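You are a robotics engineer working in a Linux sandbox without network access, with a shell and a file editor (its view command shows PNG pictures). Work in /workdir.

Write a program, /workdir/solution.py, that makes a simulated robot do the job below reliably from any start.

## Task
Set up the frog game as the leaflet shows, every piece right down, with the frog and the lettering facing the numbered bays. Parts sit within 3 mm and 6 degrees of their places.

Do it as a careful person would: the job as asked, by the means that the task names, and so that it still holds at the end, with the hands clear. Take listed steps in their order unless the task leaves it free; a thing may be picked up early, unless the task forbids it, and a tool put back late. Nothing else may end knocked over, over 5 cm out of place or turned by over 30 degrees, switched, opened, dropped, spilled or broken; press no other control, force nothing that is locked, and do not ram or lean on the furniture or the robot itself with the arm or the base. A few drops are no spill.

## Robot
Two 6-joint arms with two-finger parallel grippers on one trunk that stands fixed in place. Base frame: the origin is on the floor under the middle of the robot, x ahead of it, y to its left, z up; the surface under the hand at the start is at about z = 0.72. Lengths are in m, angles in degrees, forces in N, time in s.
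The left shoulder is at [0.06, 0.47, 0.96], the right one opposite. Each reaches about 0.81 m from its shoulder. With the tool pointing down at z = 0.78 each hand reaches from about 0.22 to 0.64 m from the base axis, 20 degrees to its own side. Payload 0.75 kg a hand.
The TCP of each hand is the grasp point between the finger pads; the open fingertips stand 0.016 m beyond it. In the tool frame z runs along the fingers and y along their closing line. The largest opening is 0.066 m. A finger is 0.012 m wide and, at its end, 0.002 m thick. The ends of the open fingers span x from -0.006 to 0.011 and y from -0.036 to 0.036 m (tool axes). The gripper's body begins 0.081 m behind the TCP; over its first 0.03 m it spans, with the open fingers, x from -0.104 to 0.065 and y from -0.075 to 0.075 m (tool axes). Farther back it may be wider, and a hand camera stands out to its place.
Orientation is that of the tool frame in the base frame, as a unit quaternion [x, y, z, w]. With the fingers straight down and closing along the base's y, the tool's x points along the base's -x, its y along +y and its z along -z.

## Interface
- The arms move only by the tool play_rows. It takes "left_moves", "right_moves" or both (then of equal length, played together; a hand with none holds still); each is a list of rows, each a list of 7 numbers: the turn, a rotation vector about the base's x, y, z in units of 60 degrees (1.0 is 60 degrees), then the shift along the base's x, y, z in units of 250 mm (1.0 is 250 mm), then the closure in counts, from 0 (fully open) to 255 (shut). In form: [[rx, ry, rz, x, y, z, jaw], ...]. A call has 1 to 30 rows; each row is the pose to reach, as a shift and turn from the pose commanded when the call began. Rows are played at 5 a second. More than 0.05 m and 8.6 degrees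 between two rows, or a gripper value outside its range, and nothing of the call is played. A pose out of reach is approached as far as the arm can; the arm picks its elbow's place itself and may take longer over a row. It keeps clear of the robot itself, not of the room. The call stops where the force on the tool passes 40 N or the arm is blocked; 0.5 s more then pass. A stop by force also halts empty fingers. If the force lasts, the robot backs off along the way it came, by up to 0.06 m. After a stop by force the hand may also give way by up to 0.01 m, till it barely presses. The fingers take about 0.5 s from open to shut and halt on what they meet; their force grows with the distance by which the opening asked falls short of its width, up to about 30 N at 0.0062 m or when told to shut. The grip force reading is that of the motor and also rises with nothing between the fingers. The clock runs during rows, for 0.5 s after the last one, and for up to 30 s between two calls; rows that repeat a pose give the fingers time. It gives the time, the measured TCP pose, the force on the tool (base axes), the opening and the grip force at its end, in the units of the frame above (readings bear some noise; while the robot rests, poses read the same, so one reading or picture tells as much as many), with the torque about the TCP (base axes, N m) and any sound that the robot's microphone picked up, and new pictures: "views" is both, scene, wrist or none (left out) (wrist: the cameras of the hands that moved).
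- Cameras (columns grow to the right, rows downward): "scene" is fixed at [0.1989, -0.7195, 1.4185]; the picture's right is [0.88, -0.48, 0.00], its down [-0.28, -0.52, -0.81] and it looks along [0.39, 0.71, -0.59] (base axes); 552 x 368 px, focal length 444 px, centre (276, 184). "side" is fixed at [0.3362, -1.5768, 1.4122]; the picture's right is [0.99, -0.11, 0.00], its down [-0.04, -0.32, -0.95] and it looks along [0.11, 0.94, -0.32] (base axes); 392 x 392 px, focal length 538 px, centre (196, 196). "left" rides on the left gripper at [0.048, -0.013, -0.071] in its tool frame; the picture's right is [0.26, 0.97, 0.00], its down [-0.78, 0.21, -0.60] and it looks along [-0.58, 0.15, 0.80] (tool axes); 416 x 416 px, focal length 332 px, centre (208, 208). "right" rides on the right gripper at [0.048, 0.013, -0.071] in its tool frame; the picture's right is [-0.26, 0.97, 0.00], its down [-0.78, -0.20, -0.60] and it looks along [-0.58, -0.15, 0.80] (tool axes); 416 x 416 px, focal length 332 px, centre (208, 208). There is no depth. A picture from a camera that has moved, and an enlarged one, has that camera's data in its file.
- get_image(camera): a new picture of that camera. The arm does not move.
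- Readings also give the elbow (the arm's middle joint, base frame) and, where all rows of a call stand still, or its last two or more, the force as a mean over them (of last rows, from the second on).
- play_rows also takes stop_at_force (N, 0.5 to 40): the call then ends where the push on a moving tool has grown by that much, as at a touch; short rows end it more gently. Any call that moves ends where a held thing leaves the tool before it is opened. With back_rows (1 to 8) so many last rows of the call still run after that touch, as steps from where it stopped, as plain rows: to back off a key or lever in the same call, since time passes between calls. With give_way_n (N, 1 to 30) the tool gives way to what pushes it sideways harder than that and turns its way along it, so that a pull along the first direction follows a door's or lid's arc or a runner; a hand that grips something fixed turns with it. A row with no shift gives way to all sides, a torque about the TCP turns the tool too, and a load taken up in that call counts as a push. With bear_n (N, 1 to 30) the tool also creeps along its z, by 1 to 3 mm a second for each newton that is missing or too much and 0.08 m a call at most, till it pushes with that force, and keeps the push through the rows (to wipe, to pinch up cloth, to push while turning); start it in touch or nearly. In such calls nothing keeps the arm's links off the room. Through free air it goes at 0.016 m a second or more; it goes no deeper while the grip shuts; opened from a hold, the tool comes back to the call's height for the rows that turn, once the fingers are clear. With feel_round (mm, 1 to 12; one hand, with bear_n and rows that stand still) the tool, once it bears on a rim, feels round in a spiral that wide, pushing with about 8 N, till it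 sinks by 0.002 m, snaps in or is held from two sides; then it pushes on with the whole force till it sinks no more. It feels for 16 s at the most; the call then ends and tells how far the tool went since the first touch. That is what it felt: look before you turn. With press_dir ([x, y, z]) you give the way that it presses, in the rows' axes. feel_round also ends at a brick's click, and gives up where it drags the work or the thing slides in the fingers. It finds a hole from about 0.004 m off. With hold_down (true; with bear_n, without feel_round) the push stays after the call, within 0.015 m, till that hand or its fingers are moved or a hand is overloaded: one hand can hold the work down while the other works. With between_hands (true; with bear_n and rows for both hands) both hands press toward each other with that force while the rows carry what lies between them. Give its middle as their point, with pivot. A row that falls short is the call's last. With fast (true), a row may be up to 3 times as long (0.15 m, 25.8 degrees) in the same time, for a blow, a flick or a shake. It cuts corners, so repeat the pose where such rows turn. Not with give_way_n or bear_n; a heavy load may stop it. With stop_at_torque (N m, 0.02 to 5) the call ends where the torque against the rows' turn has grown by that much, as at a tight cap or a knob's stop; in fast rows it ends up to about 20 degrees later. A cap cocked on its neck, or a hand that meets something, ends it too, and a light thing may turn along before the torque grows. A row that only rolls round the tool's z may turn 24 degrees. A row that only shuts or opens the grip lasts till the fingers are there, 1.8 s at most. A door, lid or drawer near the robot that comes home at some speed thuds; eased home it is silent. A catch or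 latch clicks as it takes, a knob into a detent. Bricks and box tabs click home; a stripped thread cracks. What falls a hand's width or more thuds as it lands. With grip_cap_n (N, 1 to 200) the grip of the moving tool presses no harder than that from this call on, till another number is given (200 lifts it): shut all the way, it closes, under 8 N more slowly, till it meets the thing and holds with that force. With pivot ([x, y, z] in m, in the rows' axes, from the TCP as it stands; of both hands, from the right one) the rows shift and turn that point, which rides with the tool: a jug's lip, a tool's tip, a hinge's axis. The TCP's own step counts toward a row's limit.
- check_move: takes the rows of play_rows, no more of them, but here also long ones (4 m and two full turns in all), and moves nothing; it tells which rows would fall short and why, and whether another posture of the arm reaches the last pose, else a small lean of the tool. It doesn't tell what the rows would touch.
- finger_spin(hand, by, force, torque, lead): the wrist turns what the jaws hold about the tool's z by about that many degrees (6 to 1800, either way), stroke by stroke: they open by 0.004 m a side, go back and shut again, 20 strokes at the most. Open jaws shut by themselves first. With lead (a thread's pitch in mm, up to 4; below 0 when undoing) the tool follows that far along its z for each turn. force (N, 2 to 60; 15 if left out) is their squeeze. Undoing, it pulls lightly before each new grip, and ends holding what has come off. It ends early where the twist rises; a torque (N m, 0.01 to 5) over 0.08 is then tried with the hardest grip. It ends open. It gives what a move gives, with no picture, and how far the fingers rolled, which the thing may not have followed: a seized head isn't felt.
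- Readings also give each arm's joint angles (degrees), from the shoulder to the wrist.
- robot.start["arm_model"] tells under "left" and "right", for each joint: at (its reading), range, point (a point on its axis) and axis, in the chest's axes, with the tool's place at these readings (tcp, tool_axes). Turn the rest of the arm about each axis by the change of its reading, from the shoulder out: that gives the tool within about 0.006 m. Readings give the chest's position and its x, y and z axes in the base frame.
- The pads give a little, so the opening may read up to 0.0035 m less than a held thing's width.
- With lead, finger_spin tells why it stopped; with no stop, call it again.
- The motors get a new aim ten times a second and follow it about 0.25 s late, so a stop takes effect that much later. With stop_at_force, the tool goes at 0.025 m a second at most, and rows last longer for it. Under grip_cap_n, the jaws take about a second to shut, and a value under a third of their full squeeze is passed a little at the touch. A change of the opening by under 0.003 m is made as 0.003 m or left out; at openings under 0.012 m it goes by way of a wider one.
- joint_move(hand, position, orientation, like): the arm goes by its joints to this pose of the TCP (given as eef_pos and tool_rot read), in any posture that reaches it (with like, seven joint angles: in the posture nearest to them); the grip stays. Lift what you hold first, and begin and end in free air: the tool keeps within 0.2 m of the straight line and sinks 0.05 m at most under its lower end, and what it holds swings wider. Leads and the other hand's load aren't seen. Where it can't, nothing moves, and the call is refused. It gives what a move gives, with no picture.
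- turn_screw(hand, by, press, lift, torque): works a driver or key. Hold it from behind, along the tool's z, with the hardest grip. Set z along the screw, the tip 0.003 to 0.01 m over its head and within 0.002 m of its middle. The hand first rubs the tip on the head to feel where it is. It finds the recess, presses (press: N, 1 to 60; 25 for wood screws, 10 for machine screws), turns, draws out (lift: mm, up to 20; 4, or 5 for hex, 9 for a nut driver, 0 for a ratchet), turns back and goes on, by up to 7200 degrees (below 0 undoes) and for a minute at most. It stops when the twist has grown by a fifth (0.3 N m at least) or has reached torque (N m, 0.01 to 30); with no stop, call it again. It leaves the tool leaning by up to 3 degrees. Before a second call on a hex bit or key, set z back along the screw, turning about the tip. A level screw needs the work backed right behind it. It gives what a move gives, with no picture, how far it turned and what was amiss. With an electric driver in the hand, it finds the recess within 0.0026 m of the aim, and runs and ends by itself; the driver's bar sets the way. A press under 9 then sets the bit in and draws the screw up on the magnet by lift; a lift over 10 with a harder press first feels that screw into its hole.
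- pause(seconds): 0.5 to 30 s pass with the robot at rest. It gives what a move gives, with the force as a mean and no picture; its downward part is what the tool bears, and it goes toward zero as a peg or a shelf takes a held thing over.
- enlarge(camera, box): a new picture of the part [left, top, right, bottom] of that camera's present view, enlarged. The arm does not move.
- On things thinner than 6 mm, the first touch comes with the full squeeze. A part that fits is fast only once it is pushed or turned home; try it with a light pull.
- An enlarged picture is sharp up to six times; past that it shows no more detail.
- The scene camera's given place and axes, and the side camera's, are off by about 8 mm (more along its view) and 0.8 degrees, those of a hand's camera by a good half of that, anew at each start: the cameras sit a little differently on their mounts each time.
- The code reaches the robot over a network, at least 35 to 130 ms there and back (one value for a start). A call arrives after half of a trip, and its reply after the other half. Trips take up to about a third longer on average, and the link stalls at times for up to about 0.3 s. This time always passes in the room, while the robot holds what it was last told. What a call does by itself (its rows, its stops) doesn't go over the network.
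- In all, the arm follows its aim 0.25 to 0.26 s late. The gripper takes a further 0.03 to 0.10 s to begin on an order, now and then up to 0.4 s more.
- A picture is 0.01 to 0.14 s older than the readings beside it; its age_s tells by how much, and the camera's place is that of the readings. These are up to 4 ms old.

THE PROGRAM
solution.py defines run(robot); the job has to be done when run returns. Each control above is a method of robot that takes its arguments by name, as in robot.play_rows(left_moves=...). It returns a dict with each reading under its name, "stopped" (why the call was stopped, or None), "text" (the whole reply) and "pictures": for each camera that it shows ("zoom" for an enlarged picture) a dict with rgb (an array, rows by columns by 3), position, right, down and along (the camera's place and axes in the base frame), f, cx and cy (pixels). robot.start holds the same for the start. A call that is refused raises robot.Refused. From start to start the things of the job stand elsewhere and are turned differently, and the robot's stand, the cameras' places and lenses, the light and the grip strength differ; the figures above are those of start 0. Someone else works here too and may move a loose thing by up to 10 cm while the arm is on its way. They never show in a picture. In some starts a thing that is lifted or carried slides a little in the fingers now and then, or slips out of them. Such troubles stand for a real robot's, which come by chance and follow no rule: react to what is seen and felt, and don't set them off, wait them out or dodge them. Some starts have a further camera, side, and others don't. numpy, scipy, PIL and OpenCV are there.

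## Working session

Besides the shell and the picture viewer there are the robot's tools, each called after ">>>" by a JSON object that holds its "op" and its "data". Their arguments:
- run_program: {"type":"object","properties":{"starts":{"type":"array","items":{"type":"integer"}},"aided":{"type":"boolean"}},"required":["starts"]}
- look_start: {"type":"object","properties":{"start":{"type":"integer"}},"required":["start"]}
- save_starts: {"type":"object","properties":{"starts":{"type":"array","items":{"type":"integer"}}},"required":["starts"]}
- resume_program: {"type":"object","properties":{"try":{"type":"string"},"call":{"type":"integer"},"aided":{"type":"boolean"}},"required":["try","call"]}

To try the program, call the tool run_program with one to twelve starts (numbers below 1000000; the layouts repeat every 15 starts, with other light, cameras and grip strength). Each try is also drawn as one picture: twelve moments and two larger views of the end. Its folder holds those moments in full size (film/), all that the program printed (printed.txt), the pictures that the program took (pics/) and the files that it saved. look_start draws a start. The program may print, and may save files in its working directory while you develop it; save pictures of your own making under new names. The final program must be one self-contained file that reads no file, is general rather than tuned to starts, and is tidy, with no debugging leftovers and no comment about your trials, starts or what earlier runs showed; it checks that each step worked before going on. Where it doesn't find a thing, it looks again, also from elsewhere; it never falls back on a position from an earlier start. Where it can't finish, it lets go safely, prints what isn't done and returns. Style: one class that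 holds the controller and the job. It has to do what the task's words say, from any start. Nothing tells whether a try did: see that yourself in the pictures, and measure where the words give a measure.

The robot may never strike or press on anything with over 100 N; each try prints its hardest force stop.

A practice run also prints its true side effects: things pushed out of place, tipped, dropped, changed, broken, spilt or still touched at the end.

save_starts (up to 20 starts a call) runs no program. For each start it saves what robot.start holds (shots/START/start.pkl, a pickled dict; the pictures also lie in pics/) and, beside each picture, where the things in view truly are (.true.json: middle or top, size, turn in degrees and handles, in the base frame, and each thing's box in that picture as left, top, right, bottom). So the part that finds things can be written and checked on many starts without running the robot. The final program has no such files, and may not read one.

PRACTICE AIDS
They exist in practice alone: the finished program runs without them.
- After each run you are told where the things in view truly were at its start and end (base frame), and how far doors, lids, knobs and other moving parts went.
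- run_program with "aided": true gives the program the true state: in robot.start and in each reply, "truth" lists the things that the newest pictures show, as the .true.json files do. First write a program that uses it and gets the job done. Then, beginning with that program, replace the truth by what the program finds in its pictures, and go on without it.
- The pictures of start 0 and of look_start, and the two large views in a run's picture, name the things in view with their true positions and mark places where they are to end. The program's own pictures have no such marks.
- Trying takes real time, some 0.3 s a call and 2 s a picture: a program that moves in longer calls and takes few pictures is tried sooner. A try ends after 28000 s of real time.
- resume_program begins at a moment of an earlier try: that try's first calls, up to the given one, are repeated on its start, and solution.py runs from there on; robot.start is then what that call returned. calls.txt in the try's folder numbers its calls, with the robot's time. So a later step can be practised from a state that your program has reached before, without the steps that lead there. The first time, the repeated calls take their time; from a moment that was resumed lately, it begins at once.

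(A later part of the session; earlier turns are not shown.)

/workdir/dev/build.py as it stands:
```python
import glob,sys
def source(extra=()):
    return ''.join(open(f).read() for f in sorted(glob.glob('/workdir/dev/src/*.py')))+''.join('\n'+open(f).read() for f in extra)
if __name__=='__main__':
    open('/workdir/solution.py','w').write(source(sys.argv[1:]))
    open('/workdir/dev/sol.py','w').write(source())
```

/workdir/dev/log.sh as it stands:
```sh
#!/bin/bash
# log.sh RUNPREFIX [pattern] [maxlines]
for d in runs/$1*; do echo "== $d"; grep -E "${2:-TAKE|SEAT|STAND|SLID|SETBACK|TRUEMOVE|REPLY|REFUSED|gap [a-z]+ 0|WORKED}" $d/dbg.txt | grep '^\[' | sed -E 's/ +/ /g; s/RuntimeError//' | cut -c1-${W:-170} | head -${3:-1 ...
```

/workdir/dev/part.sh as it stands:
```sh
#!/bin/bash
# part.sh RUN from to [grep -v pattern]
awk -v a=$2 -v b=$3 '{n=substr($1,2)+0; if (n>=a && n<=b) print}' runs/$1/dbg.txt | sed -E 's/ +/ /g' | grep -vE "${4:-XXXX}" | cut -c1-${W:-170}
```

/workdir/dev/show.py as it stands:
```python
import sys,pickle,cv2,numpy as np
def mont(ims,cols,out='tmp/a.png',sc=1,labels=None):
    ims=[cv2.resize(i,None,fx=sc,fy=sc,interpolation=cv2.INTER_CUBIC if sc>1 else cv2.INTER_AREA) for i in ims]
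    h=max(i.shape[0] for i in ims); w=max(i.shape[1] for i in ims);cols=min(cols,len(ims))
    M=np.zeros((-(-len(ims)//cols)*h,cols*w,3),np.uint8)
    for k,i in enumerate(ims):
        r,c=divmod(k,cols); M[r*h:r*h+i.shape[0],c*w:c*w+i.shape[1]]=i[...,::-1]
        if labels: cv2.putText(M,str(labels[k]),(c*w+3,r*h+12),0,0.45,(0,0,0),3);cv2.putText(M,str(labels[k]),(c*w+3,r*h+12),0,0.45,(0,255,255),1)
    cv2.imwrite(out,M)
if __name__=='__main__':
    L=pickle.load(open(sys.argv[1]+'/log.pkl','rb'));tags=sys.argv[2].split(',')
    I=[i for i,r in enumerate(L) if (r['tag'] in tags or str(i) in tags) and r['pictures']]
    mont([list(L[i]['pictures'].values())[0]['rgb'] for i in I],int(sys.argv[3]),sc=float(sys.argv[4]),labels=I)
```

```bash
cd /workdir && cat dev/src/50_plan.py && cat dev/debug.py
```

```text
    # --------------------------------------------------------------------- planning

    def obstacles(self, without):
        """Boxes round all but the named things."""
        room = [(pose, np.array(half), [], 0) for name, pose, half in ROOM if name not in without]
        return room + self.boxes(self.scene(without))

    @staticmethod
    def boxes(scene):
        """A box round each thing, with those of its solids inside; the robot gets a wider berth."""
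        return [(pose @ shift(*form.centre), form.half,
                 [(inv(pose @ solid.frame), solid.half, solid.bevels) for solid in form.solids],
                 BERTH.get(name, 0)) for name, pose, form in scene]

    @staticmethod
    def gaps(points, obstacles, enough):
        """How far each point is from the obstacles, up to a distance that is enough."""
        least = np.full(len(points), float(enough))
        low, high = points.min(0), points.max(0)
        for pose, half, inner, berth in obstacles:
            extent = np.abs(pose[:3, :3]) @ half + enough + berth
            if (pose[:3, 3] - extent > high).any() or (pose[:3, 3] + extent < low).any():
                continue
            near = np.flatnonzero((np.abs(apply(inv(pose), points)) < half + enough + berth).all(1))
            for back, size, bevels in (inner or [(inv(pose), half, ())]) if len(near) else ():
                local = apply(back, points[near])
                beyond = [box_distance(local, size), *(local @ plane[:3] + plane[3] for plane in bevels)]
                least[near] = np.minimum(least[near], np.max(beyond, axis=0) - berth)
        return least

    def clearance(self, points, obstacles, enough=40):
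        return self.gaps(points, obstacles, enough).min()

    def arm_points(self, hand, joints, gap=None):
        parts = self.arm_parts(hand, joints, self.arms[hand].gap if gap is None else gap)
        return np.vstack([apply(pose, form.skin) for _, pose, form in parts])

    def strain(self, hand, tools):
        """How awkward the worst of these tool poses is for an arm; infinite out of reach."""
        worst, last = 0, None
        for tool in tools:
            joints = self.joints_for(hand, tool)
            if joints is None or last is not None and np.abs(joints - last).max() > 70:
                return np.inf
            room = np.minimum(joints - LOWEST, HIGHEST - joints) * [1, 1, 0.7, 1, 1, 1]
            worst, last = max(worst, 3 * (ramp(room, 14, 0) ** 2).sum()), joints
        return worst

    def grasp_cost(self, hand, grip, pose, obstacles):
        """The cost of taking or leaving a thing at this pose with this grasp."""
        tool = pose @ grip.tool
        tools = [tool, tool @ shift(z=-STANDOFF), shift(z=LIFT) @ tool]
        cost = self.strain(hand, tools) if tool[2, 2] < -0.1 else np.inf
        if cost == np.inf or grip.erect and pose[2, 2] < 0.9:
            return np.inf
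        room = min(self.clearance(self.arm_points(hand, self.joints_for(hand, tool), grip.opening), obstacles, 14)
                   for tool in tools[:2])
        return cost + 4 * ramp(room, 14, 3) ** 2 + self.failures[hand, id(grip)] if room > 3 else np.inf

    @staticmethod
    def load_cost(name, joints):
        """Under the frog's weight, the friction of a stretched arm reads as a collision."""
        spare = joints[2] - LADEN_BEND if name == 'frog' else np.inf
        return 6 * ramp(spare, 6, -4) if spare > -4 else np.inf

    @staticmethod
    def carry_cost(hand, grip, start, goal):
        """Long ways cost, and so does tilting what is only roughly held."""
        ups = [links(hand, joints)[-1][2, :3] for joints in np.linspace(start, goal, 3 * grip.rough)]
        return np.abs(goal - start) @ PACE / 15 + 5 * norm(np.diff(ups, 2, axis=0))

    def pick_options(self, name, ignore=()):
        """Cost, hand and grasp of every way to take a part as it is, the best first."""
        holder = self.frames[name].parent
        if holder in self.arms:
            return [(0, holder, Record(**{**vars(self.arms[holder].grip), 'tool': inv(self.frames[name].local)}))]
        obstacles, pose = self.obstacles([name, *ignore, *self.arms]), self.pose(name)
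        options = [(grip.cost + self.grasp_cost(hand, grip, pose, obstacles), hand, grip)
                   for hand in self.arms for grip in GRASPS[kind(name)]]
        return sorted((option for option in options if option[0] < np.inf), key=lambda option: option[0])

    def best_transfer(self, name, options, base, seat):
        """The best of these grasps for seating a part, and the way round in which it goes."""
        obstacles = self.obstacles([name, *self.arms])
        best = Record(cost=np.inf)
        for cost, hand, grip in options:
            for twin in TWINS[kind(name)] if cost < best.cost and not grip.rough else ():
                pose = self.pose(base) @ seat @ twin
                total = cost + 4 * (pose @ grip.tool)[2, 1] ** 2
                if total < best.cost:
                    total += self.grasp_cost(hand, grip, pose, obstacles)
                if total < best.cost:
                    total += self.load_cost(name, self.joints_for(hand, pose @ grip.tool))
                if total < best.cost:
                    best = Record(cost=total, hand=hand, grip=grip, seat=seat @ twin)
        return best

    def free_sockets(self, name):
        """The empty sockets that a part fits."""
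        taken = [self.pose(part)[:3, 3] for part in SEATS if part in self.known and self.frames[part].parent in BASES]
        return [(base, seat) for part, base, seat in SOCKETS if kind(part) == kind(name)
                and all(norm(apply(self.pose(base), seat[:3, 3]) - place) > 10 for place in taken)]

    def stopovers(self, name):
        """Places for a part, each as a base or None, a pose in it and a cost."""
        twins = TWINS[kind(name)]
        if name in PACKED:
            yield from ((base, seat @ twin, 0) for base, seat in self.free_sockets(name) for twin in twins)
        crowd = self.obstacles([name, 'table', *self.arms])
        rests = [stance @ twin for stance in STANCES[kind(name)][:4] for twin in twins if np.abs(twin[2, :3]).max() > 0.99]
        count = 2000 if self.is_loose(name) and 'board' not in name else 0
        for spot in self.random.uniform((250, -480, TABLE), (680, 480, TABLE), (count, 3)):
            room = self.clearance(spot[None], crowd, 200) - norm(SHAPES[kind(name)].half[:2])
            for yaw in self.random.uniform(0, 360, 8 * (room > 25)):
                yield None, upright(*spot, yaw) @ self.random.choice(rests), 2 * ramp(room, 70, 25)

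    def best_stopover(self, name, options):
        """Where to put a part so that it can be taken better, by the same hand or the other."""
        obstacles = self.obstacles([name, *self.arms])
        onward = []
        for hand, grip in product(self.arms, GRASPS[kind(name)]):
            costs = [self.best_transfer(name, [(grip.cost, hand, grip)], *place).cost
                     for place in [('case', SEATS[name]), *self.free_sockets(name)]]
            rights = grip.rough and not grip.erect and 0.6 < abs(grip.tool[0, 2]) < 0.9
            righting = grip.cost + 10 * grip.tool[2, 2] if rights else min(costs)
            onward.append((min(costs[0], 16 + righting), hand, grip))
        onward.sort(key=lambda way: way[0])

        def outlook(pose, enough):
            least = 40 + min(norm(pose[:3, 3] - SHOULDER[hand]) for hand in self.arms) / 25
            for cost, hand, grip in onward:
                if cost < min(least, enough):
                    least = min(least, cost + self.grasp_cost(hand, grip, pose, obstacles))
            return least

        starts = [self.reach(hand, self.pose(name) @ grip.tool) for _, hand, grip in options]
        best, now = Record(cost=np.inf, later=np.inf, gain=0), outlook(self.pose(name), np.inf)
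        for count, (base, local, crowding) in enumerate(self.stopovers(name)):
            if count > 1200 and best.gain > 3:
                break
            pose, later = self.pose(base) @ local, None
            for (cost, hand, grip), start in zip(options, starts):
                tool = pose @ grip.tool
                joints = self.joints_for(hand, tool) if cost < best.cost and tool[2, 2] < -0.2 else None
                if joints is None:
                    continue
                cost += crowding + self.carry_cost(hand, grip, start, joints) + self.load_cost(name, joints)
                if cost < best.cost and later is None:
                    later = outlook(pose, best.cost - options[0][0])
                if cost < best.cost and cost + later < best.cost:
                    cost += later + self.grasp_cost(hand, grip, pose, obstacles)
                    if cost < best.cost:
                        best = Record(cost=cost, later=later, gain=now - later, hand=hand, grip=grip, base=base, seat=local)
        return best

    def best_handover(self, giver, name):
        """A posture in which to hold a board out, and the grasp with which the other hand takes it."""
        taker, crowd = OTHER[giver], self.obstacles([name, *self.arms])
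        onward = [(min(self.best_transfer(name, [(grip.cost, taker, grip)], 'case', SEATS[name]).cost,
                       20 + abs(grip.cost - 4)), grip) for grip in GRASPS[kind(name)] if not grip.rough]
        best = Record(cost=np.inf)
        for spot in self.random.uniform((280, -100, 1000), (430, 100, 1100), (4000, 3)):
            pose = shift(*spot) @ exp(self.random.normal(size=6) * [2, 2, 2, 0, 0, 0])
            tool = pose @ inv(self.frames[name].local)
            effort = self.strain(giver, [tool, tool @ shift(z=-STANDOFF)])
            if effort == np.inf:
                continue
            joints = self.reach(giver, tool)
            skin = np.vstack([self.arm_points(giver, joints), apply(pose, SHAPES[kind(name)].skin)])
            obstacles = crowd + self.boxes(self.arm_parts(giver, joints, self.arms[giver].grip.opening))
            for cost, grip in onward if self.clearance(skin, crowd) > 25 else ():
                if effort + cost < best.cost:
                    cost += effort + self.grasp_cost(taker, grip, pose, obstacles)
                    best = min(best, Record(cost=cost, joints=joints, grip=grip), key=lambda way: way.cost)
        return best

    def is_loose(self, name):
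        return self.frames[name].parent not in BASES or name not in PACKED or self.pose(name)[2, 2] < 0.9

    def remoteness(self, base, parts):
        """A function that tells for poses of a base how hard these parts are to seat."""
        def stretch(hand, wrists):
            beyond = np.maximum(norm(wrists - SHOULDER[hand], axis=-1) - 550, 0) / 12
            return np.minimum(beyond ** 2, 8 + beyond)

        terms = []
        for name in parts:
            pose, held = self.pose(name), self.frames[name].parent in self.arms
            options = self.pick_options(name)
            hand = options[0][1] if options else 'left' if pose[1, 3] > 0 else 'right'
            costs, wrists = [], []
            known = {id(grip): cost for cost, taker, grip in options if taker == hand}
            for grip in [options[0][2]] if held else GRASPS[kind(name)]:
                wrist = apply(grip.tool, [0, 0, -HAND])
                seats = np.array([apply(SEATS[name] @ twin, wrist) for twin in TWINS[kind(name)]])
                seats = seats[seats[:, 2] > (130 if name == 'wheel' else 0)]
                if grip.rough or not len(seats):
                    continue
                if base == 'case':
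                    cost = known.get(id(grip), grip.cost + 12 + stretch(hand, apply(pose, wrist)))
                    costs += [min(cost, grip.cost + 3) if self.is_loose(name) else cost] * len(seats)
                    wrists += list(seats)
                else:
                    guess = grip.cost + 4 + stretch(hand, apply(self.pose('case'), seats)).min()
                    costs.append(min(guess, self.best_transfer(name, [(grip.cost, hand, grip)], 'case', SEATS[name]).cost))
                    wrists.append(apply(inv(self.pose(base)) @ pose, wrist))
            terms.append((1 if terms else 3, hand, np.array(costs), np.array(wrists)))

        def measure(poses):
            return sum(weight * (costs + stretch(hand, wrists @ poses[:, :3, :3].transpose(0, 2, 1)
                                                 + poses[:, None, :3, 3])).min(1)
                       for weight, hand, costs, wrists in terms)
        return measure

    def best_stroke(self, base, measure, ignore=()):
        """The straight pull or push that lowers a measure of a base's pose the most."""
        family, start = self.family(base), self.pose(base)
        now, strokes = measure(start[None])[0], []
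        for member in [base] if base == 'case' else family:
            local = inv(start) @ self.pose(member)
            for handle, way in product(HANDLES.get(kind(member), ()), circle(24)):
                pad, poses = apply(local, handle.pad), [start]
                while len(poses) < (26 if handle.inward is None else 13):
                    if handle.inward is not None and poses[-1][:3, :3] @ handle.inward @ way < 0.94:
                        break
                    point = apply(poses[-1], pad)
                    lever = (point - poses[-1][:3, 3]) * [1, 1, 0]
                    swing = np.cross(lever, 10 * way)[2] / (lever @ lever + (0.9 * norm(SHAPES[base].half[:2])) ** 2)
                    poses.append(upright(*point + 10 * way, np.degrees(swing)) @ shift(*-point) @ poses[-1])
                gains = now - measure(np.array(poses)) - 0.08 * np.arange(len(poses))
                gains[:3] = 0
                strokes.append((gains, poses, member, local, handle))
        crowd = self.obstacles([*family, *ignore, 'table', *self.arms])
        skin = np.vstack([apply(inv(start) @ self.pose(name), SHAPES[kind(name)].skin[::3]) for name in family])
        needed = min(15, self.clearance(apply(start, skin), crowd) - 4)
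        best = Record(gain=0, worth=0)
        for gains, poses, member, local, handle in sorted(strokes, key=lambda stroke: -stroke[0].max()):
            if gains.max() <= max(best.worth, 1.5):
                break
            free = next((i for i, pose in enumerate(poses)
                         if self.clearance(apply(pose, skin), crowd, 15) < needed), len(poses))
            for hand, grip in product(self.arms, handle.grips):
                tools = [pose @ local @ grip.tool for pose in poses[:free]]
                reached = next((i for i, tool in enumerate(tools) if self.strain(hand, [tools[0], tool]) == np.inf), free)
                if self.held(hand) or reached < 2 or gains[:reached].max() <= best.worth:
                    continue
                last = gains[:reached].argmax()
                cost = (grip.cost + self.grasp_cost(hand, grip, start @ local, self.obstacles([member, *self.arms]))
                        + self.grasp_cost(hand, grip, poses[last] @ local, crowd))
                worth = gains[last] / (1 + cost / 40 + self.failures[hand, id(handle)])
                if worth > best.worth:
                    best = Record(gain=gains[last], worth=worth, base=base, member=member, hand=hand,
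                                  handle=handle, grip=grip, move=poses[last] @ inv(start))
        return best

# ---- development trailer
import pickle, time, copy, traceback
np.set_printoptions(suppress=True, linewidth=200, precision=2)
_U = np.r_[[57.3] * 3, 1, 1, 1]
_D = Record(n=0, at={}, calls=0, out=open('dbg.txt', 'w'), truth={}, t0=time.time(), time=0, g=None, pics=open('views.pkl', 'wb'))
def dbg(*a):
    print(f'[{_D.calls} {_D.time:.0f}s]', *[round(float(x), 2) if isinstance(x, float) else x for x in a], file=_D.out, flush=True)
def _state(g):
    st = {a: b for a, b in g.__dict__.items() if a != 'robot'}
    st['arms'] = {h: Record(**{**a.__dict__, 'lens': Record(f=a.lens.f, centre=a.lens.centre, size=a.lens.size)}) for h, a in g.arms.items()}
    return st
def _load(run, call, file='states'):
    f = open(f'/workdir/runs/{run}/{file}.pkl', 'rb')
    while True:
        v = pickle.load(f)
        if v['call'] == call: return v['state']
def _mark(g):
    with open('states.pkl', 'ab') as f: pickle.dump(dict(call=_D.calls, state=_state(g)), f)
def _moved(g):
    for t in _D.truth:
        n = [k for k in ('case', 'block', 'rack', 'frog', 'wheel') if _TN[k] in t['name']]
        if n:
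            c = np.array(t['centre']) * 1000; o = _D.at.get(n[0], c); _D.at[n[0]] = c
            if norm(c - o) > 4 and g.frames[n[0]].parent is None: dbg('TRUEMOVE', n[0], o, c, t['yaw'], t['tilt'])
class Spy:
    def __init__(s, robot): s.r = robot; s.start = robot.start; s.Refused = robot.Refused
    def __getattr__(s, k):
        def f(**kw):
            try: r = getattr(s.r, k)(**kw)
            except s.Refused as e:
                dbg('REFUSED', k, e); raise
            _D.calls += 1; _D.time = r.get('time', _D.time)
            odd = {x: r[x] for x in r if x not in s.start and x != 'truth' and not any(w in x for w in ('mean', 'allow', 'taken', 'times;', 'stops so'))}
            if r.get('stopped') or odd: dbg('REPLY', k, r.get('stopped'), odd, r.get('left_ft_force'), r.get('right_ft_force'))
            if r['pictures']:
                _D.n += 1; g = _D.g; _D.truth = r.get('truth', []); _moved(g)
                st = _state(g)
                pickle.dump(dict(n=_D.n, call=_D.calls, cam=kw.get('camera'), pic=list(r['pictures'].values())[0], truth=_D.truth, state=st), _D.pics); _D.pics.flush()
            return r
        return f
_TN = {'case': 'game case', 'block': 'block', 'rack': 'rack', 'frog': 'iron', 'post': 'post', 'wheel': 'wheel', 'hoop': 'hoop', 'back': 'back', 'side': 'side'}
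def _err(g, name):
    T = [t for t in _D.truth if _TN[kind(name)] in t['name']]
    if not T: return ''
    c = apply(g.pose(name), SHAPES[kind(name)].centre); t = min(T, key=lambda t: norm(np.array(t['centre']) * 1000 - c))
    return f"err {(c - np.array(t['centre']) * 1000).round(1)} yaw {(yaw_of(g.pose(name)) - t['yaw'] + 45) % 90 - 45:.1f} tilt {t['tilt']}"
def _wrap(name, show):
    old = getattr(FrogGame, name)
    def new(g, *a, **k):
        t = time.process_time(); r = old(g, *a, **k); show(g, r, time.process_time() - t, *a); return r
    setattr(FrogGame, name, new)
_fits = []
_wrap('align', lambda g, r, t, *a: _fits.append(r))
def _obs(tag):
    def f(g, r, t, view, hand, name, *a):
        dbg(tag, f'#{_D.n}', hand, name, r, ' '.join(f'{x.score:.2f}/{x.count}' for x in _fits), (max(_fits, key=lambda x: x.score).twist * _U).round(1) if _fits else '', _err(g, name) if name in g.known else '', f'{t:.1f}s'); _fits.clear()
    return f
_wrap('observe', _obs('obs')); _wrap('discover', _obs('DISCOVER'))
_wrap('face', lambda g, r, t, hand, *a: dbg('face', hand, r, g.joints(hand).round(), f'{t:.1f}s') if not r or t > 3 else 0)
_wrap('glide', lambda g, r, t, hand, tool, *a: dbg('glide', hand, (g.tool_at(hand, g.joints(hand)) - tool)[:3, 3], g.arms[hand].force))
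def run(robot):
    if 'RESUME' in globals():
        g = _D.g = FrogGame.__new__(FrogGame); g.__dict__.update({**dict(order=list(SEATS),done=set(),failures=Counter(),moves=Counter(),tries=Counter()),**_load(*RESUME)}); g.robot = Spy(robot); _D.calls = RESUME[1]
    else: g = _D.g = FrogGame(Spy(robot))
    try: (experiment(g) if 'experiment' in globals() else g.run())
    except Exception: dbg(traceback.format_exc()); print(traceback.format_exc()[-600:])
    for h, a in g.arms.items(): dbg(h, 'offsets', a.offsets, np.sqrt(np.diag(g.cov)[a.slot]), 'cam sd', np.sqrt(np.diag(g.cov)[g.frames[h + ' camera'].slot]) * _U, 'learnt', a.learnt.ravel())
    print('calls', _D.calls, 'pics', _D.n, 'cpu', round(time.process_time()))
def _pre(name, show):
    old = getattr(FrogGame, name)
    def new(g, *a, **k):
        show(g, *a); return old(g, *a, **k)
    setattr(FrogGame, name, new)
def _P(p): return f'({p[0,3]:.1f},{p[1,3]:.1f},{p[2,3]:.1f} y{yaw_of(p):.1f})'
_pre('take', lambda g, h, n, grip: dbg('TAKE', h, n, 'w', grip.width, 'cost', grip.cost, 'z', (g.pose(n) @ grip.tool)[:3, 2], _P(g.pose(n))))
_pre('seat', lambda g, h, n, b, s: dbg('SEAT', h, n, b, _P(g.pose(b) @ s)))
_pre('stand', lambda g, h, n, p: dbg('STAND', h, n, _P(p)))
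_pre('slide', lambda g, k: dbg('SLIDE', k.hand, k.base, k.member, 'w', k.grip.width, 'at', k.grip.tool[:3, 3], _P(g.pose(k.base)), '->', _P(k.move @ g.pose(k.base))))
_wrap('slide', lambda g, r, t, k: dbg('SLID', _P(g.pose(k.base))))
_wrap('set_gap', lambda g, r, t, h, gap, *a: dbg('gap', h, gap, g.arms[h].gap))
_wrap('settle', lambda g, r, t, h, tool: dbg('settle', h, (g.pose(h) - tool)[:3, 3], log(tool @ inv(g.pose(h)))[:3] * 57.3, g.joints(h).round()))
_wrap('work_in', lambda g, r, t, h, n, goal, e: dbg('WORKED', n, r, log(inv(goal) @ g.pose(n)) * _U, g.arms[h].force))
_pre('advance', lambda g, n: (_mark(g), dbg('ADVANCE', n)))
_print = print
def print(*a, **k):
    if a and a[0] == 'Setback:':
        dbg('SETBACK', a[1], [round(x.gap, 1) for x in _D.g.arms.values()], '>'.join(f.name for f in traceback.extract_tb(a[1].__traceback__) if f.name not in ('new', 'persist')))
    _print(*a, **k)
_wrap('draw_in', lambda g, r, t, h: dbg('DRAWN', g.joints(h).round(), g.arms[h].force))
```

```bash
cd /workdir && W=150 dev/log.sh 036 'INJECT|TAKE|SEAT|STAND|SETBACK|HAND|REFUSED' 40
```

```text
== runs/036_start228
[47 130s] TAKE left back board w 9 cost 0.64 z [-0.02 -0.34 -0.94] (510.0,305.4,743.0 y-93.7)
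[56 154s] SEAT left back board case (547.1,128.5,782.1 y5.3)
[57 157s] INJECT back board (470.2,307.1,930.1 y-96.0)
[59 160s] SETBACK the left arm was stopped [0.0, 65.9] go>advance>seat>travel>sweep>follow
[79 216s] TAKE left back board w 9 cost 0.64 z [ 0.19 0.33 -0.92] (466.5,297.6,758.3 y86.1)
[88 238s] SEAT left back board case (547.3,128.8,782.1 y5.3)
[138 362s] TAKE left side board 2 w 9 cost 0.25 z [-0. 0. -1.] (455.3,309.1,742.9 y-93.6)
[147 387s] SEAT left side board 2 case (269.2,88.6,782.1 y92.0)
[148 391s] INJECT side board 2 (285.5,354.2,1112.9 y-76.5)
[150 394s] SETBACK the left arm was stopped [0.0, 65.9] go>advance>fetch>put_down>seat>travel>sweep>follow
[170 438s] TAKE left side board 2 w 45 cost 7.64 z [ 0.26 0.29 -0.92] (313.7,383.0,728.3 y-102.5)
[220 574s] SEAT left side board 2 rack (454.9,309.1,742.9 y-93.7)
[243 627s] TAKE left side board 2 w 9 cost 0.25 z [-0. -0. -1.] (456.2,309.2,743.0 y-94.0)
[253 657s] SEAT left side board 2 case (269.3,88.6,782.1 y91.9)
[276 712s] TAKE left side board 2 w 9 cost 0.89 z [ 0.01 -0.34 -0.94] (268.7,88.7,782.5 y91.9)
[286 738s] SEAT left side board 2 case (519.1,96.8,782.0 y91.9)
[309 789s] TAKE left side board 1 w 9 cost 0.25 z [-0. 0. -1.] (401.4,312.8,742.9 y-94.0)
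[318 810s] SEAT left side board 1 case (269.5,88.6,782.1 y92.0)
[319 814s] INJECT side board 1 (357.9,318.4,1019.0 y-106.3)
[321 817s] SETBACK the left arm was stopped [0.0, 65.7] go>advance>seat>travel>sweep>follow
[339 856s] TAKE left side board 1 w 45 cost 7.64 z [ 0.26 0.26 -0.93] (317.3,330.3,726.0 y-108.2)
[388 1004s] SEAT left side board 1 case (274.9,86.5,781.9 y91.7)
== runs/036_start230
[48 119s] TAKE left back board w 9 cost 5.89 z [ 0.18 -0.62 -0.77] (675.8,280.6,743.0 y-73.9)
[57 141s] SEAT left back board case (345.7,83.8,782.0 y13.0)
[58 143s] INJECT back board (650.0,275.3,907.6 y-80.4)
[60 146s] SETBACK the left arm was stopped [0.0, 66.0] go>advance>seat>travel>sweep>follow
[104 275s] TAKE left back board w 9 cost 5.89 z [ 0.79 0.01 -0.61] (698.3,296.2,745.6 y-45.1)
[116 307s] SEAT left back board rack (676.7,280.2,743.0 y-74.2)
[163 439s] TAKE left back board w 9 cost 0.64 z [ 0.22 0.26 -0.94] (642.3,403.2,743.2 y-129.5)
[172 463s] SEAT left back board case (386.6,277.3,782.0 y-19.9)
[198 532s] TAKE left side board 2 w 9 cost 0.25 z [ 0. 0. -1.] (598.5,436.8,743.2 y-129.3)
[207 555s] SEAT left side board 2 case (473.8,150.8,782.0 y70.2)
[208 560s] INJECT side board 2 (538.4,461.2,1161.1 y-105.1)
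[210 563s] SETBACK the left arm was stopped [0.0, 66.0] go>advance>seat>travel>sweep>follow
[230 600s] TAKE left side board 2 w 24 cost 5.0 z [ 0.01 0. -1. ] (481.0,585.7,724.1 y-140.0)
[261 685s] SEAT right side board 2 case (473.9,151.2,782.1 y70.3)
[283 735s] TAKE left side board 1 w 9 cost 0.25 z [-0. 0. -1.] (557.9,473.1,743.0 y-129.4)
[293 762s] SEAT left side board 1 case (238.4,236.0,781.9 y70.2)
[294 765s] INJECT side board 1 (461.7,475.2,1053.1 y-129.3)
[296 768s] SETBACK the left arm was stopped [0.0, 25.1] go>advance>seat>travel>sweep>follow
[351 898s] SETBACK cannot find: side board 1 [66.0, 65.7] take_stock>seek
[401 1020s] SETBACK cannot find: side board 1 [66.0, 65.7] take_stock>seek
[451 1150s] SETBACK cannot find: side board 1 [66.0, 65.7] take_stock>seek
[501 1263s] SETBACK cannot find: side board 1 [66.0, 65.7] take_stock>seek
== runs/036_start237
[50 125s] TAKE left back board w 9 cost 1.44 z [-0.15 -0.48 -0.87] (565.6,374.9,743.0 y-108.0)
[59 147s] SEAT left back board case (476.1,46.2,782.0 y-98.3)
[60 149s] INJECT back board (556.5,376.2,852.1 y-110.5)
[62 151s] SETBACK the left arm was stopped [0.0, 66.0] go>advance>seat>travel>sweep>follow
[81 196s] TAKE left back board w 9 cost 1.44 z [-0.17 -0.47 -0.87] (555.7,380.3,757.4 y-110.0)
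[90 220s] SEAT left back board case (476.2,46.1,782.0 y-98.3)
[113 268s] TAKE left side board 2 w 9 cost 1.69 z [-0.16 -0.48 -0.87] (513.7,391.9,743.0 y-108.1)
[122 292s] SEAT left side board 2 case (370.2,-64.7,782.0 y-8.4)
[124 300s] INJECT side board 2 (510.4,353.3,946.2 y-125.4)
[126 303s] SETBACK the left arm was stopped [0.0, 66.0] go>advance>seat>travel>sweep>follow
[145 340s] TAKE left side board 2 w 45 cost 7.0 z [ 0.01 -0.01 -1. ] (465.4,505.6,724.9 y-141.5)
[176 427s] SEAT right side board 2 case (370.3,-64.3,782.0 y-8.3)
[200 486s] TAKE left side board 1 w 9 cost 0.25 z [ 0. 0. -1.] (460.4,409.7,743.0 y-107.8)
[210 513s] SEAT left side board 1 case (405.9,182.9,781.9 y-8.2)
[211 515s] INJECT side board 1 (446.4,387.2,855.4 y-98.2)
[213 518s] SETBACK the left arm was stopped [0.0, 25.0] go>advance>seat>travel>sweep>follow
[231 560s] TAKE left side board 1 w 24 cost 3.16 z [ 0.07 -0.1 -0.99] (421.0,393.8,742.7 y-100.8)
[279 686s] SEAT left side board 1 case (406.4,182.6,782.0 y-8.3)
== runs/036_start239
[64 160s] TAKE left back board w 9 cost 0.16 z [-0.08 -0.15 -0.98] (484.2,376.7,743.0 y-118.2)
[74 188s] SEAT left back board case (445.6,98.4,782.0 y-97.6)
[75 192s] INJECT back board (458.6,137.7,832.4 y-101.0)
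[77 195s] SETBACK the left arm was stopped [0.0, 65.9] go>advance>seat>travel>sweep>follow
[97 259s] TAKE left back board w 9 cost 0.0 z [ 0. 0. -1.] (461.4,146.6,796.3 y78.4)
[106 280s] SEAT left back board case (445.7,98.6,782.0 y-97.5)
[130 330s] TAKE left side board 2 w 9 cost 0.41 z [-0.08 -0.15 -0.98] (435.9,402.7,743.0 y-118.3)
[139 354s] SEAT left side board 2 case (340.8,-13.6,782.0 y-7.6)
[141 361s] INJECT side board 2 (400.7,400.3,927.8 y-120.8)
[143 364s] SETBACK the left arm was stopped [0.0, 65.9] go>advance>seat>travel>sweep>follow
[165 404s] TAKE left side board 2 w 24 cost 3.16 z [-0.17 0.04 -0.98] (501.0,461.7,747.5 y-103.4)
[195 492s] SEAT right side board 2 case (340.8,-13.6,782.0 y-7.5)
[218 547s] TAKE left side board 1 w 9 cost 0.25 z [ 0. 0. -1.] (387.4,428.6,743.0 y-118.4)
[227 567s] INJECT side board 1 (387.8,428.3,790.3 y-118.2)
[229 570s] SETBACK the left arm was stopped [0.0, 25.3] go>advance>fetch>take>glide>follow
[250 613s] TAKE left side board 1 w 9 cost 0.25 z [-0. 0. -1.] (386.3,428.3,742.8 y-118.3)
[259 634s] SEAT left side board 1 case (373.7,234.4,782.0 y-7.6)
```

```bash
cd /workdir && W=150 dev/part.sh 036_start228 58 137 'glide|settle|gap|obs .* (case|rack)' | head -30; cat dev/view.py | head -40; cat dev/replay.py | head -30
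```

```text
[58 158s] REPLY play_rows None {'heard': 'thud'} [-7.5, 2.0, -2.8] [1.9, 1.1, -3.3]
[59 160s] SETBACK the left arm was stopped [0.0, 65.9] go>advance>seat>travel>sweep>follow
[66 171s] obs #22 left back board True 0.06/30.2 0.00/33.0 0.00/36.0 0.02/53.2 0.06/47.0 0.06/46.4 0.16/80.0 0.11/75.0 0.07/51.0 0.15/103.0 0.11/101.0
[66 171s] DISCOVER #22 left back board True err [ 4.8 -10.5 -17.8] yaw 0.3 tilt 11 10.7s
[68 187s] obs #23 left back board True 0.65/112.0 0.65/112.0 [-1.8 1.2 -0.1 5.2 -5.1 16.6] err [ 6.2 -4.8 -0.6] yaw 0.0 tilt 11 0.1s
[70 192s] obs #24 left back board True 0.82/75.6 [-0. -0.3 0. -0.6 1.4 0.1] err [ 5.5 -5. -0.2] yaw 0.1 tilt 11 0.0s
[73 201s] obs #25 left back board True 0.77/108.0 [ 0.4 -0. -0. -0.2 1.2 0.5] err [ 5.3 -5. -0.1] yaw 0.1 tilt 11 0.0s
[75 204s] obs #26 left back board True 0.81/92.0 [ 0.1 -0. 0. 0.4 0.3 -0.1] err [ 5.3 -4.9 -0.1] yaw 0.1 tilt 11 0.0s
[77 210s] ADVANCE back board
[79 216s] obs #28 left back board True 0.76/91.8 [ 0.2 -0. 0. 0.1 0.4 -0.1] err [ 5.3 -4.9 0. ] yaw 0.1 tilt 11 0.0s
[79 216s] TAKE left back board w 9 cost 0.64 z [ 0.19 0.33 -0.92] (466.5,297.6,758.3 y86.1)
[82 222s] obs #29 left back board True 0.95/28.0 [-0. -0. 0. 0. -0.3 -0. ] err [ 5.4 -4.9 0. ] yaw 0.1 tilt 11 0.0s
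[84 225s] obs #30 left back board True 0.96/24.0 [ 0. -0. 0. 0. -0.3 -0.1] err [ 5.4 -4.9 0. ] yaw 0.1 tilt 11 0.0s
[88 238s] ADVANCE back board
[88 238s] SEAT left back board case (547.3,128.8,782.1 y5.3)
[93 253s] obs #31 right back board None 0.50/145.0 0.49/145.0 [ 0.2 -0.2 -0.5 -0.4 1.9 -0.4] err [ 5.3 -6.7 -0.5] yaw 0.2 tilt 0 0.1s
[95 258s] obs #32 right back board True 0.59/96.2 0.59/97.2 [ 0.3 -0.2 -0.3 -0.1 1.1 0. ] err [ 5.2 -6.5 0.4] yaw -0.1 tilt 0 0.1s
[98 266s] obs #33 right back board None 0.51/148.0 0.51/148.0 [ 0.2 0.2 0.1 0.1 0.2 -0.3] err [ 4.2 -6.2 0.7] yaw 0.1 tilt 0 0.1s
[100 272s] obs #34 right back board None 0.53/159.0 0.53/159.0 [ 0.1 -0. -0.2 -0.7 0.3 -0.3] err [ 4.7 -5.3 0.2] yaw 0.1 tilt 0 0.1s
[103 280s] obs #35 right back board None 0.49/141.2 0.49/141.2 [ 0.4 -0. -0.2 -0.2 0.5 -0.3] err [ 4.4 -5.6 -0.1] yaw 0.2 tilt 0 0.1s
[105 284s] obs #36 right back board True 0.60/102.0 0.60/103.0 [ 0.2 -0.6 -0.5 -1.2 0.3 -0.3] err [ 4.1 -5.6 0.2] yaw 0.1 tilt 0 0.1s
[107 286s] obs #37 right back board True 0.62/103.0 0.63/104.0 [ 0.2 -0.5 -0.3 -0.9 0.5 -0.3] err [ 4.2 -6.3 0.1] yaw -0.8 tilt 0 0.1s
[108 286s] obs #38 left back board None 0.45/20.0 [ 0. 0. 0.1 -0. -0. 0.2] err [ 4.5 -6.3 -0. ] yaw -0.8 tilt 0 0.0s
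[111 301s] WORKED back board None [ 0.06 -0.04 -0.28 0.1 -0.54 -0.08] [ 3.6 -2.5 9.1]
[112 301s] obs #39 right back board True 0.61/99.0 0.61/97.0 [ 0.4 -0.2 0.1 0.2 1.1 -0.7] err [ 4.8 -5.6 -0.7] yaw -0.9 tilt 0 0.1s
[113 301s] obs #40 left back board None 0.46/19.0 [ 0.1 0. 0. -0. -0.2 -0. ] err [ 4.6 -5.8 -0.5] yaw -0.9 tilt 0 0.0s
[117 308s] obs #41 right back board True 0.70/124.0 0.68/112.0 [ 0.4 -0.2 -0.2 -0. 0.3 -0.4] err [ 4.3 -5.6 -0.6] yaw -0.8 tilt 0 0.1s
[118 308s] obs #42 left back board True 0.95/28.0 [-0.1 0.2 0.1 0.1 -0.1 -0.2] err [ 4.4 -5.5 -0.6] yaw -0.8 tilt 0 0.0s
[118 308s] ADVANCE side board 2
[121 314s] SLIDE left case case w 39 at [-77.54 10.18 2.8 ] (556.9,26.2,782.1 y5.3) -> (382.6,67.0,782.1 y0.9)
from tools import *
# view.py RUN n[:name,name | :@paint] ...   env SC scale, COLS
import os
A=[a.split(':') for a in sys.argv[2:]];V={v['n']:v for v in views(sys.argv[1]) if str(v['n']) in [a[0] for a in A]};ims=[];sc=float(os.environ.get('SC',1))
for a in A:
    v=V[int(a[0])];g=restore(v);view=view_of(v['pic']);h=v['cam'];im=cv2.resize(v['pic']['rgb'],None,fx=sc,fy=sc,interpolation=cv2.INTER_CUBIC)
    for n in a[1].replace('_',' ').split(',') if a[1:] else []:
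        if n[0]=='@': im=cv2.resize(np.dstack([view.paints[n[1:]]*255]*3).astype('u1'),None,fx=sc,fy=sc);continue
        if n in OTHER:
            for _,T,form in g.arm_parts(n,g.joints(n),g.arms[n].gap):
                for s in form.solids:
                    p=apply(inv(g.pose(h+' camera'))@T,s.hull.points)
                    if p[:,2].min()>1:cv2.polylines(im,[(cv2.convexHull(project(view,p).astype('f4'))*sc).astype(int)],1,(255,255,0),1,cv2.LINE_AA)
            continue
        if n[0]=='?': n=n[1:];print(a,g.discover(view,h,n))
        elif n[0]=='=': n=n[1:]
        else: print(a[0],n,g.observe(view,h,n))
        if n in g.known: draw(g,view,g.pose(h+' camera'),g.pose(n),g.members(n),sc,im)
    ims.append(im)
mont(ims,int(os.environ.get('COLS',4)),labels=[a[0] for a in A])
# replay.py RUNPREFIX [-v]: replays the looks of each seating and compares part-vs-case with the truth
from tools import *
import re,glob,collections
TN={'frog':'iron'};R=collections.defaultdict(list);verbose='-v' in sys.argv
def rel(g,name,truth):
    T=[t for t in truth if TN.get(kind(name),kind(name)) in t['name']];C=[t for t in truth if 'game case' in t['name']]
    if not T or not C:return None
    c=apply(g.pose(name),SHAPES[kind(name)].centre);t=min(T,key=lambda t:norm(np.array(t['centre'])*1000-c))
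    K=g.pose('case');return apply(inv(K),c)-apply(inv(upright(*np.array(C[0]['centre'])*1000+[0,0,31],C[0]['yaw'])),np.array(t['centre'])*1000)
for d in sorted(glob.glob('runs/'+sys.argv[1]+'*')):
    eps=[];cur=None
    for l in open(d+'/dbg.txt'):
        m=re.search(r'\] SEAT (\w+) (.*) case \(',l)
        if m:cur=(m[1],m[2],[]);eps.append(cur) if not eps or eps[-1][1]!=m[2] else 0
        elif 'WORKED' in l or 'SETBACK' in l:cur=None
        m=re.search(r'obs #(\d+)',l)
        if m and cur and int(m[1]) not in cur[2]:cur[2].append(int(m[1]))
    need={n for e in eps for n in e[2]};V={v['n']:v for v in views(d[5:]) if v['n'] in need}
    for hand,name,ns in eps:
        if len(ns)<3:continue
        g=restore(V[ns[0]]);log_=[]
        for i,n in enumerate(ns):
            v=V[n];A=v['state']['arms'];r={}
            for h,a in A.items():r|={h+'_joint angles':np.insert(a.read,2,0),h+'_eef_pos':(links(h,a.read)[-1][:3,3]+SHOULDER[h])/1000,h+'_finger_gap':a.gap/1000,h+'_ft_force':a.force}
            g.take_readings(r);view=view_of(v['pic'])
            if i==len(ns)-2:g.loosen(name,g.slack(name)/100)
            a=g.observe(view,v['cam'],'case');b=g.observe(view,v['cam'],name);e=rel(g,name,v['truth'])
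            M=g.relative(name,'case');sd=np.sqrt(np.linalg.eigvalsh((M@g.cov@M.T)[3:,3:])[-1])
            log_.append(f"#{n}{str(a)[0]}{str(b)[0]} {sd:.1f} {e.round(1) if e is not None else ''}")
            if e is not None:last=e
```

```bash
cd /workdir && cat dev/src/30_filter.py | sed -n 1,164p
```

```text
class FrogGame:
    """The controller and the job."""

    def __init__(self, robot):
        self.robot = robot
        self.random = np.random.default_rng(0)
        self.cov = np.zeros((0, 0))
        self.frames = {}
        self.arms = {}
        for hand in OTHER:
            self.add_arm(hand, robot.start)
        self.things = [*BASES, *SEATS]
        self.order = list(SEATS)
        self.known = set()
        self.done = set()
        self.homes = {}
        self.failures = Counter()
        self.moves = Counter()
        self.tries = Counter()
        for name in self.things:
            self.add_frame(name, None, np.eye(4), spread(0, 0))

    # ------------------------------------------------------------------- the filter

    def add_state(self, cov):
        slot = slice(len(self.cov), len(self.cov) + 6)
        self.cov = np.pad(self.cov, (0, 6))
        self.cov[slot, slot] = cov
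        return slot

    def add_frame(self, name, parent, local, cov):
        self.frames[name] = Record(parent=parent, local=local, slot=self.add_state(cov))

    def add_arm(self, hand, start):
        read = read_joints(hand, start)
        slot = self.add_state(np.diag([1.2, 0.8, 0.8, 2.5, 2.5, 2.5]) ** 2)
        self.arms[hand] = Record(read=read, offsets=np.zeros(6), slot=slot, command=read,
                                 heading=np.ones(6), learnt=np.zeros((2, 6)), in_step=False,
                                 gap=OPEN, jaw=0, grip=None, engaged=False, force=np.zeros(3))
        picture = start['pictures'][hand]
        camera = shift(*np.array(picture['position']) * 1000 - SHOULDER[hand])
        axes = np.c_[picture['right'], picture['down'], picture['along']]
        camera[:3, :3] = Rotation.from_matrix(axes).as_matrix()
        self.arms[hand].lens = view_of(picture)
        self.add_frame(hand + ' base', None, shift(*SHOULDER[hand]), spread(0.45, 3))
        self.add_frame(hand, hand + ' base', np.eye(4), spread(0.12, 0.5))
        self.add_frame(hand + ' camera', hand, inv(links(hand, read)[-1]) @ camera, spread(0.4, 3.5))

    def pose(self, name):
        if name is None:
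            return np.eye(4)
        frame = self.frames[name]
        if name in self.arms:
            return self.tool_at(name, self.joints(name))
        return self.pose(frame.parent) @ frame.local

    def joints(self, hand):
        return self.arms[hand].read + self.arms[hand].offsets

    def tool_at(self, hand, joints):
        return self.pose(hand + ' base') @ links(hand, joints)[-1] @ self.frames[hand].local

    def joints_for(self, hand, tool, leeway=0):
        return solve(hand, inv(self.pose(hand + ' base')) @ tool @ inv(self.frames[hand].local), leeway)

    def sensitivity(self, name):
        """How a frame moves, as a twist in the base frame, with the filter's state."""
        matrix = np.zeros((6, len(self.cov)))
        while name is not None:
            matrix[:, self.frames[name].slot] = adjoint(self.pose(name))
            if name in self.arms:
                matrix[:, self.arms[name].slot] = joint_twists(name, self.joints(name), self.pose(name + ' base'))
            name = self.frames[name].parent
        return matrix

    def relative(self, name, other):
        """The same, in the frame's own axes and as seen from another frame."""
        return adjoint(inv(self.pose(name))) @ (self.sensitivity(name) - self.sensitivity(other))

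    def correct(self, matrix, information, pull):
        """The Kalman update for a measurement of matrix @ state, in information form."""
        cross = self.cov @ matrix.T
        gain = cross @ np.linalg.inv(np.eye(6) + information @ matrix @ cross)
        change = gain @ pull
        self.cov = self.cov - gain @ information @ cross.T
        # A large correction is only as good as its linearisation.
        self.cov = (self.cov + self.cov.T) / 2 + np.diag((0.06 * change) ** 2)
        for frame in self.frames.values():
            frame.local = frame.local @ exp(change[frame.slot])
        for arm in self.arms.values():
            arm.offsets = arm.offsets + change[arm.slot]

    def loosen(self, name, cov):
        slot = self.frames[name].slot
        self.cov[slot, slot] += cov

    def assume(self, name, parent, local, cov):
        """Forgets where a thing was and takes it to be at this pose in the parent."""
        frame = self.frames[name]
        frame.parent, frame.local = parent, local
        self.cov[frame.slot] = self.cov[:, frame.slot] = 0
        self.loosen(name, cov)
        self.known.add(name)

    def attach(self, name, parent):
        """Lets a thing ride with another frame from now on."""
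        frame = self.frames[name]
        step = np.eye(len(self.cov))
        step[frame.slot] = self.relative(name, parent)
        self.cov = step @ self.cov @ step.T
        frame.local, frame.parent = inv(self.pose(parent)) @ self.pose(name), parent

    def lose(self, name):
        self.attach(name, None)
        self.known.discard(name)
        self.done.discard(name)

    def take_readings(self, reply):
        for hand, arm in self.arms.items():
            read = read_joints(hand, reply)
            moved = norm(read - arm.read)
            arm.read, arm.gap = read, reply[hand + '_finger_gap'] * 1000
            arm.force = np.array(reply[hand + '_ft_force'])
            if moved > 0.2:
                # What the calibration does not explain fades as the posture changes.
                frame, kept = self.frames[hand], 0.9 * np.exp(-moved / 20)
                frame.local = exp(log(frame.local) * kept)
                self.cov[frame.slot] *= kept
                self.cov[:, frame.slot] *= kept
                self.loosen(hand, spread(0.12, 0.5) * (1 - kept ** 2))
        return reply

    def family(self, name):
        """A thing and all that rides on it."""
        riders = [other for other in self.things
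                  if other in self.known and self.frames[other].parent == name]
        return [name] + [member for rider in riders for member in self.family(rider)]

    def weight(self, name):
        return sum(WEIGHT.get(kind(member), 0) for member in self.family(name))

    def held(self, hand):
        return next(iter(self.family(hand)[1:]), None)

    def root(self, name):
        """The free-standing or held thing on which this one rides."""
        parent = self.frames[name].parent
        return self.root(parent) if parent in self.things else name

    def arm_parts(self, hand, joints, gap):
        frames = [self.pose(hand + ' base') @ frame for frame in links(hand, joints)]
        parts = [(frames[1] @ turn('y', ELBOW_SET), LIMB), (frames[2], LIMB), (frames[-1], PALM)]
        parts += [(frames[-1] @ turn('z', side) @ shift(y=gap / 2), FINGER) for side in (0, 180)]
        return [(hand, pose, form) for pose, form in parts]

    def scene(self, without=()):
        """Name, pose and shape of all that is known to be there, the arms included."""
        scene = [(name, self.pose(name), SHAPES[kind(name)])
                 for name in self.things if name in self.known]
        scene.append(('stand', np.eye(4), STAND))
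        for hand, arm in self.arms.items():
            scene += self.arm_parts(hand, self.joints(hand), arm.gap)
        return [item for item in scene if item[0] not in without]
```

```bash
cd /workdir && export OMP_NUM_THREADS=1 && SC=.75 COLS=4 python3 dev/view.py 036_start228 22 23 24 25 31 32 35 41 && cat dev/tools.py
```

```text
import sys;sys.path.insert(0,'dev')
import build;open('dev/sol.py','w').write(build.source())
from sol import *
import sol,pickle,time
from show import mont
np.set_printoptions(suppress=True,linewidth=170,precision=2)
U=np.r_[[57.3]*3,1,1,1]
def game(s=0):
    return FrogGame(Record(Refused=OSError,start=pickle.load(open(f'shots/{s}/start.pkl','rb'))))
def draw(g,view,cam,pose,members,sc=2,im=None,scene=None):
    if im is None: im=cv2.resize(view.rgb.clip(0,255).astype('u1'),None,fx=sc,fy=sc,interpolation=cv2.INTER_CUBIC)
    o=g.outline(view,cam,pose,members,g.scene([n for n,_ in members]) if scene is None else scene)
    if len(o.points):
        px,n,_=g.edge_rows(view,o,inv(cam)@pose);d=find_edges(view,px,n,o.paints,3)
        for p,e in zip(px,d): cv2.circle(im,tuple((((p+.5)*sc-.5)*8).astype(int)),9,(0,255,255) if abs(e)<1.5 else (255,0,255),-1,cv2.LINE_AA,3)
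    return im
LAY=pickle.load(open('tmp/layouts.pkl','rb'))
def layout(g,k):
    L=LAY[k];get=lambda n:[t for t in L if n in t['name']]
    P=lambda t,z:upright(t['centre'][0]*1000,t['centre'][1]*1000,720+z,t['yaw'])
    Z=spread(.01,.01)
    g.assume('case',None,P(get('case')[0],62),Z);g.assume('frog',None,P(get('iron')[0],15+8*(k==13))@shift(y=6),Z);g.assume('wheel',None,P(get('wheel')[0],15),Z)
    g.assume('rack',None,P(get('back')[0],23)@shift(y=-55),Z)
    if get('block'):B=P(get('block')[0],23)
    else:
        H=[P(t,23) for t in get('hoop')];B=min(H,key=lambda h:(inv(H[0])@h)[0,3])@shift(45,45)
    g.assume('block',None,B,Z)
    for n,(p,l) in PACKED.items():g.assume(n,p,l,Z)
def views(run):
    f=open(f'runs/{run}/views.pkl','rb')
    while True:
        try: yield pickle.load(f)
        except EOFError: return
def restore(v):
    g=FrogGame.__new__(FrogGame);g.__dict__.update(pickle.loads(pickle.dumps(v['state'])));return g
def state(run,call):
    f=open(f'runs/{run}/states.pkl','rb')
    while True:
        v=pickle.load(f)
        if v['call']==call:return restore(v)
def nearest(g,pts,without):
    R={n:g.clearance(pts,g.obstacles([m for m in [*g.things,*g.arms,*[r[0] for r in ROOM]] if m!=n]),60) for n in [*g.things,*g.arms,*[r[0] for r in ROOM]] if n not in without}
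    return {n:round(float(v),1) for n,v in sorted(R.items(),key=lambda x:x[1])[:3]}
```

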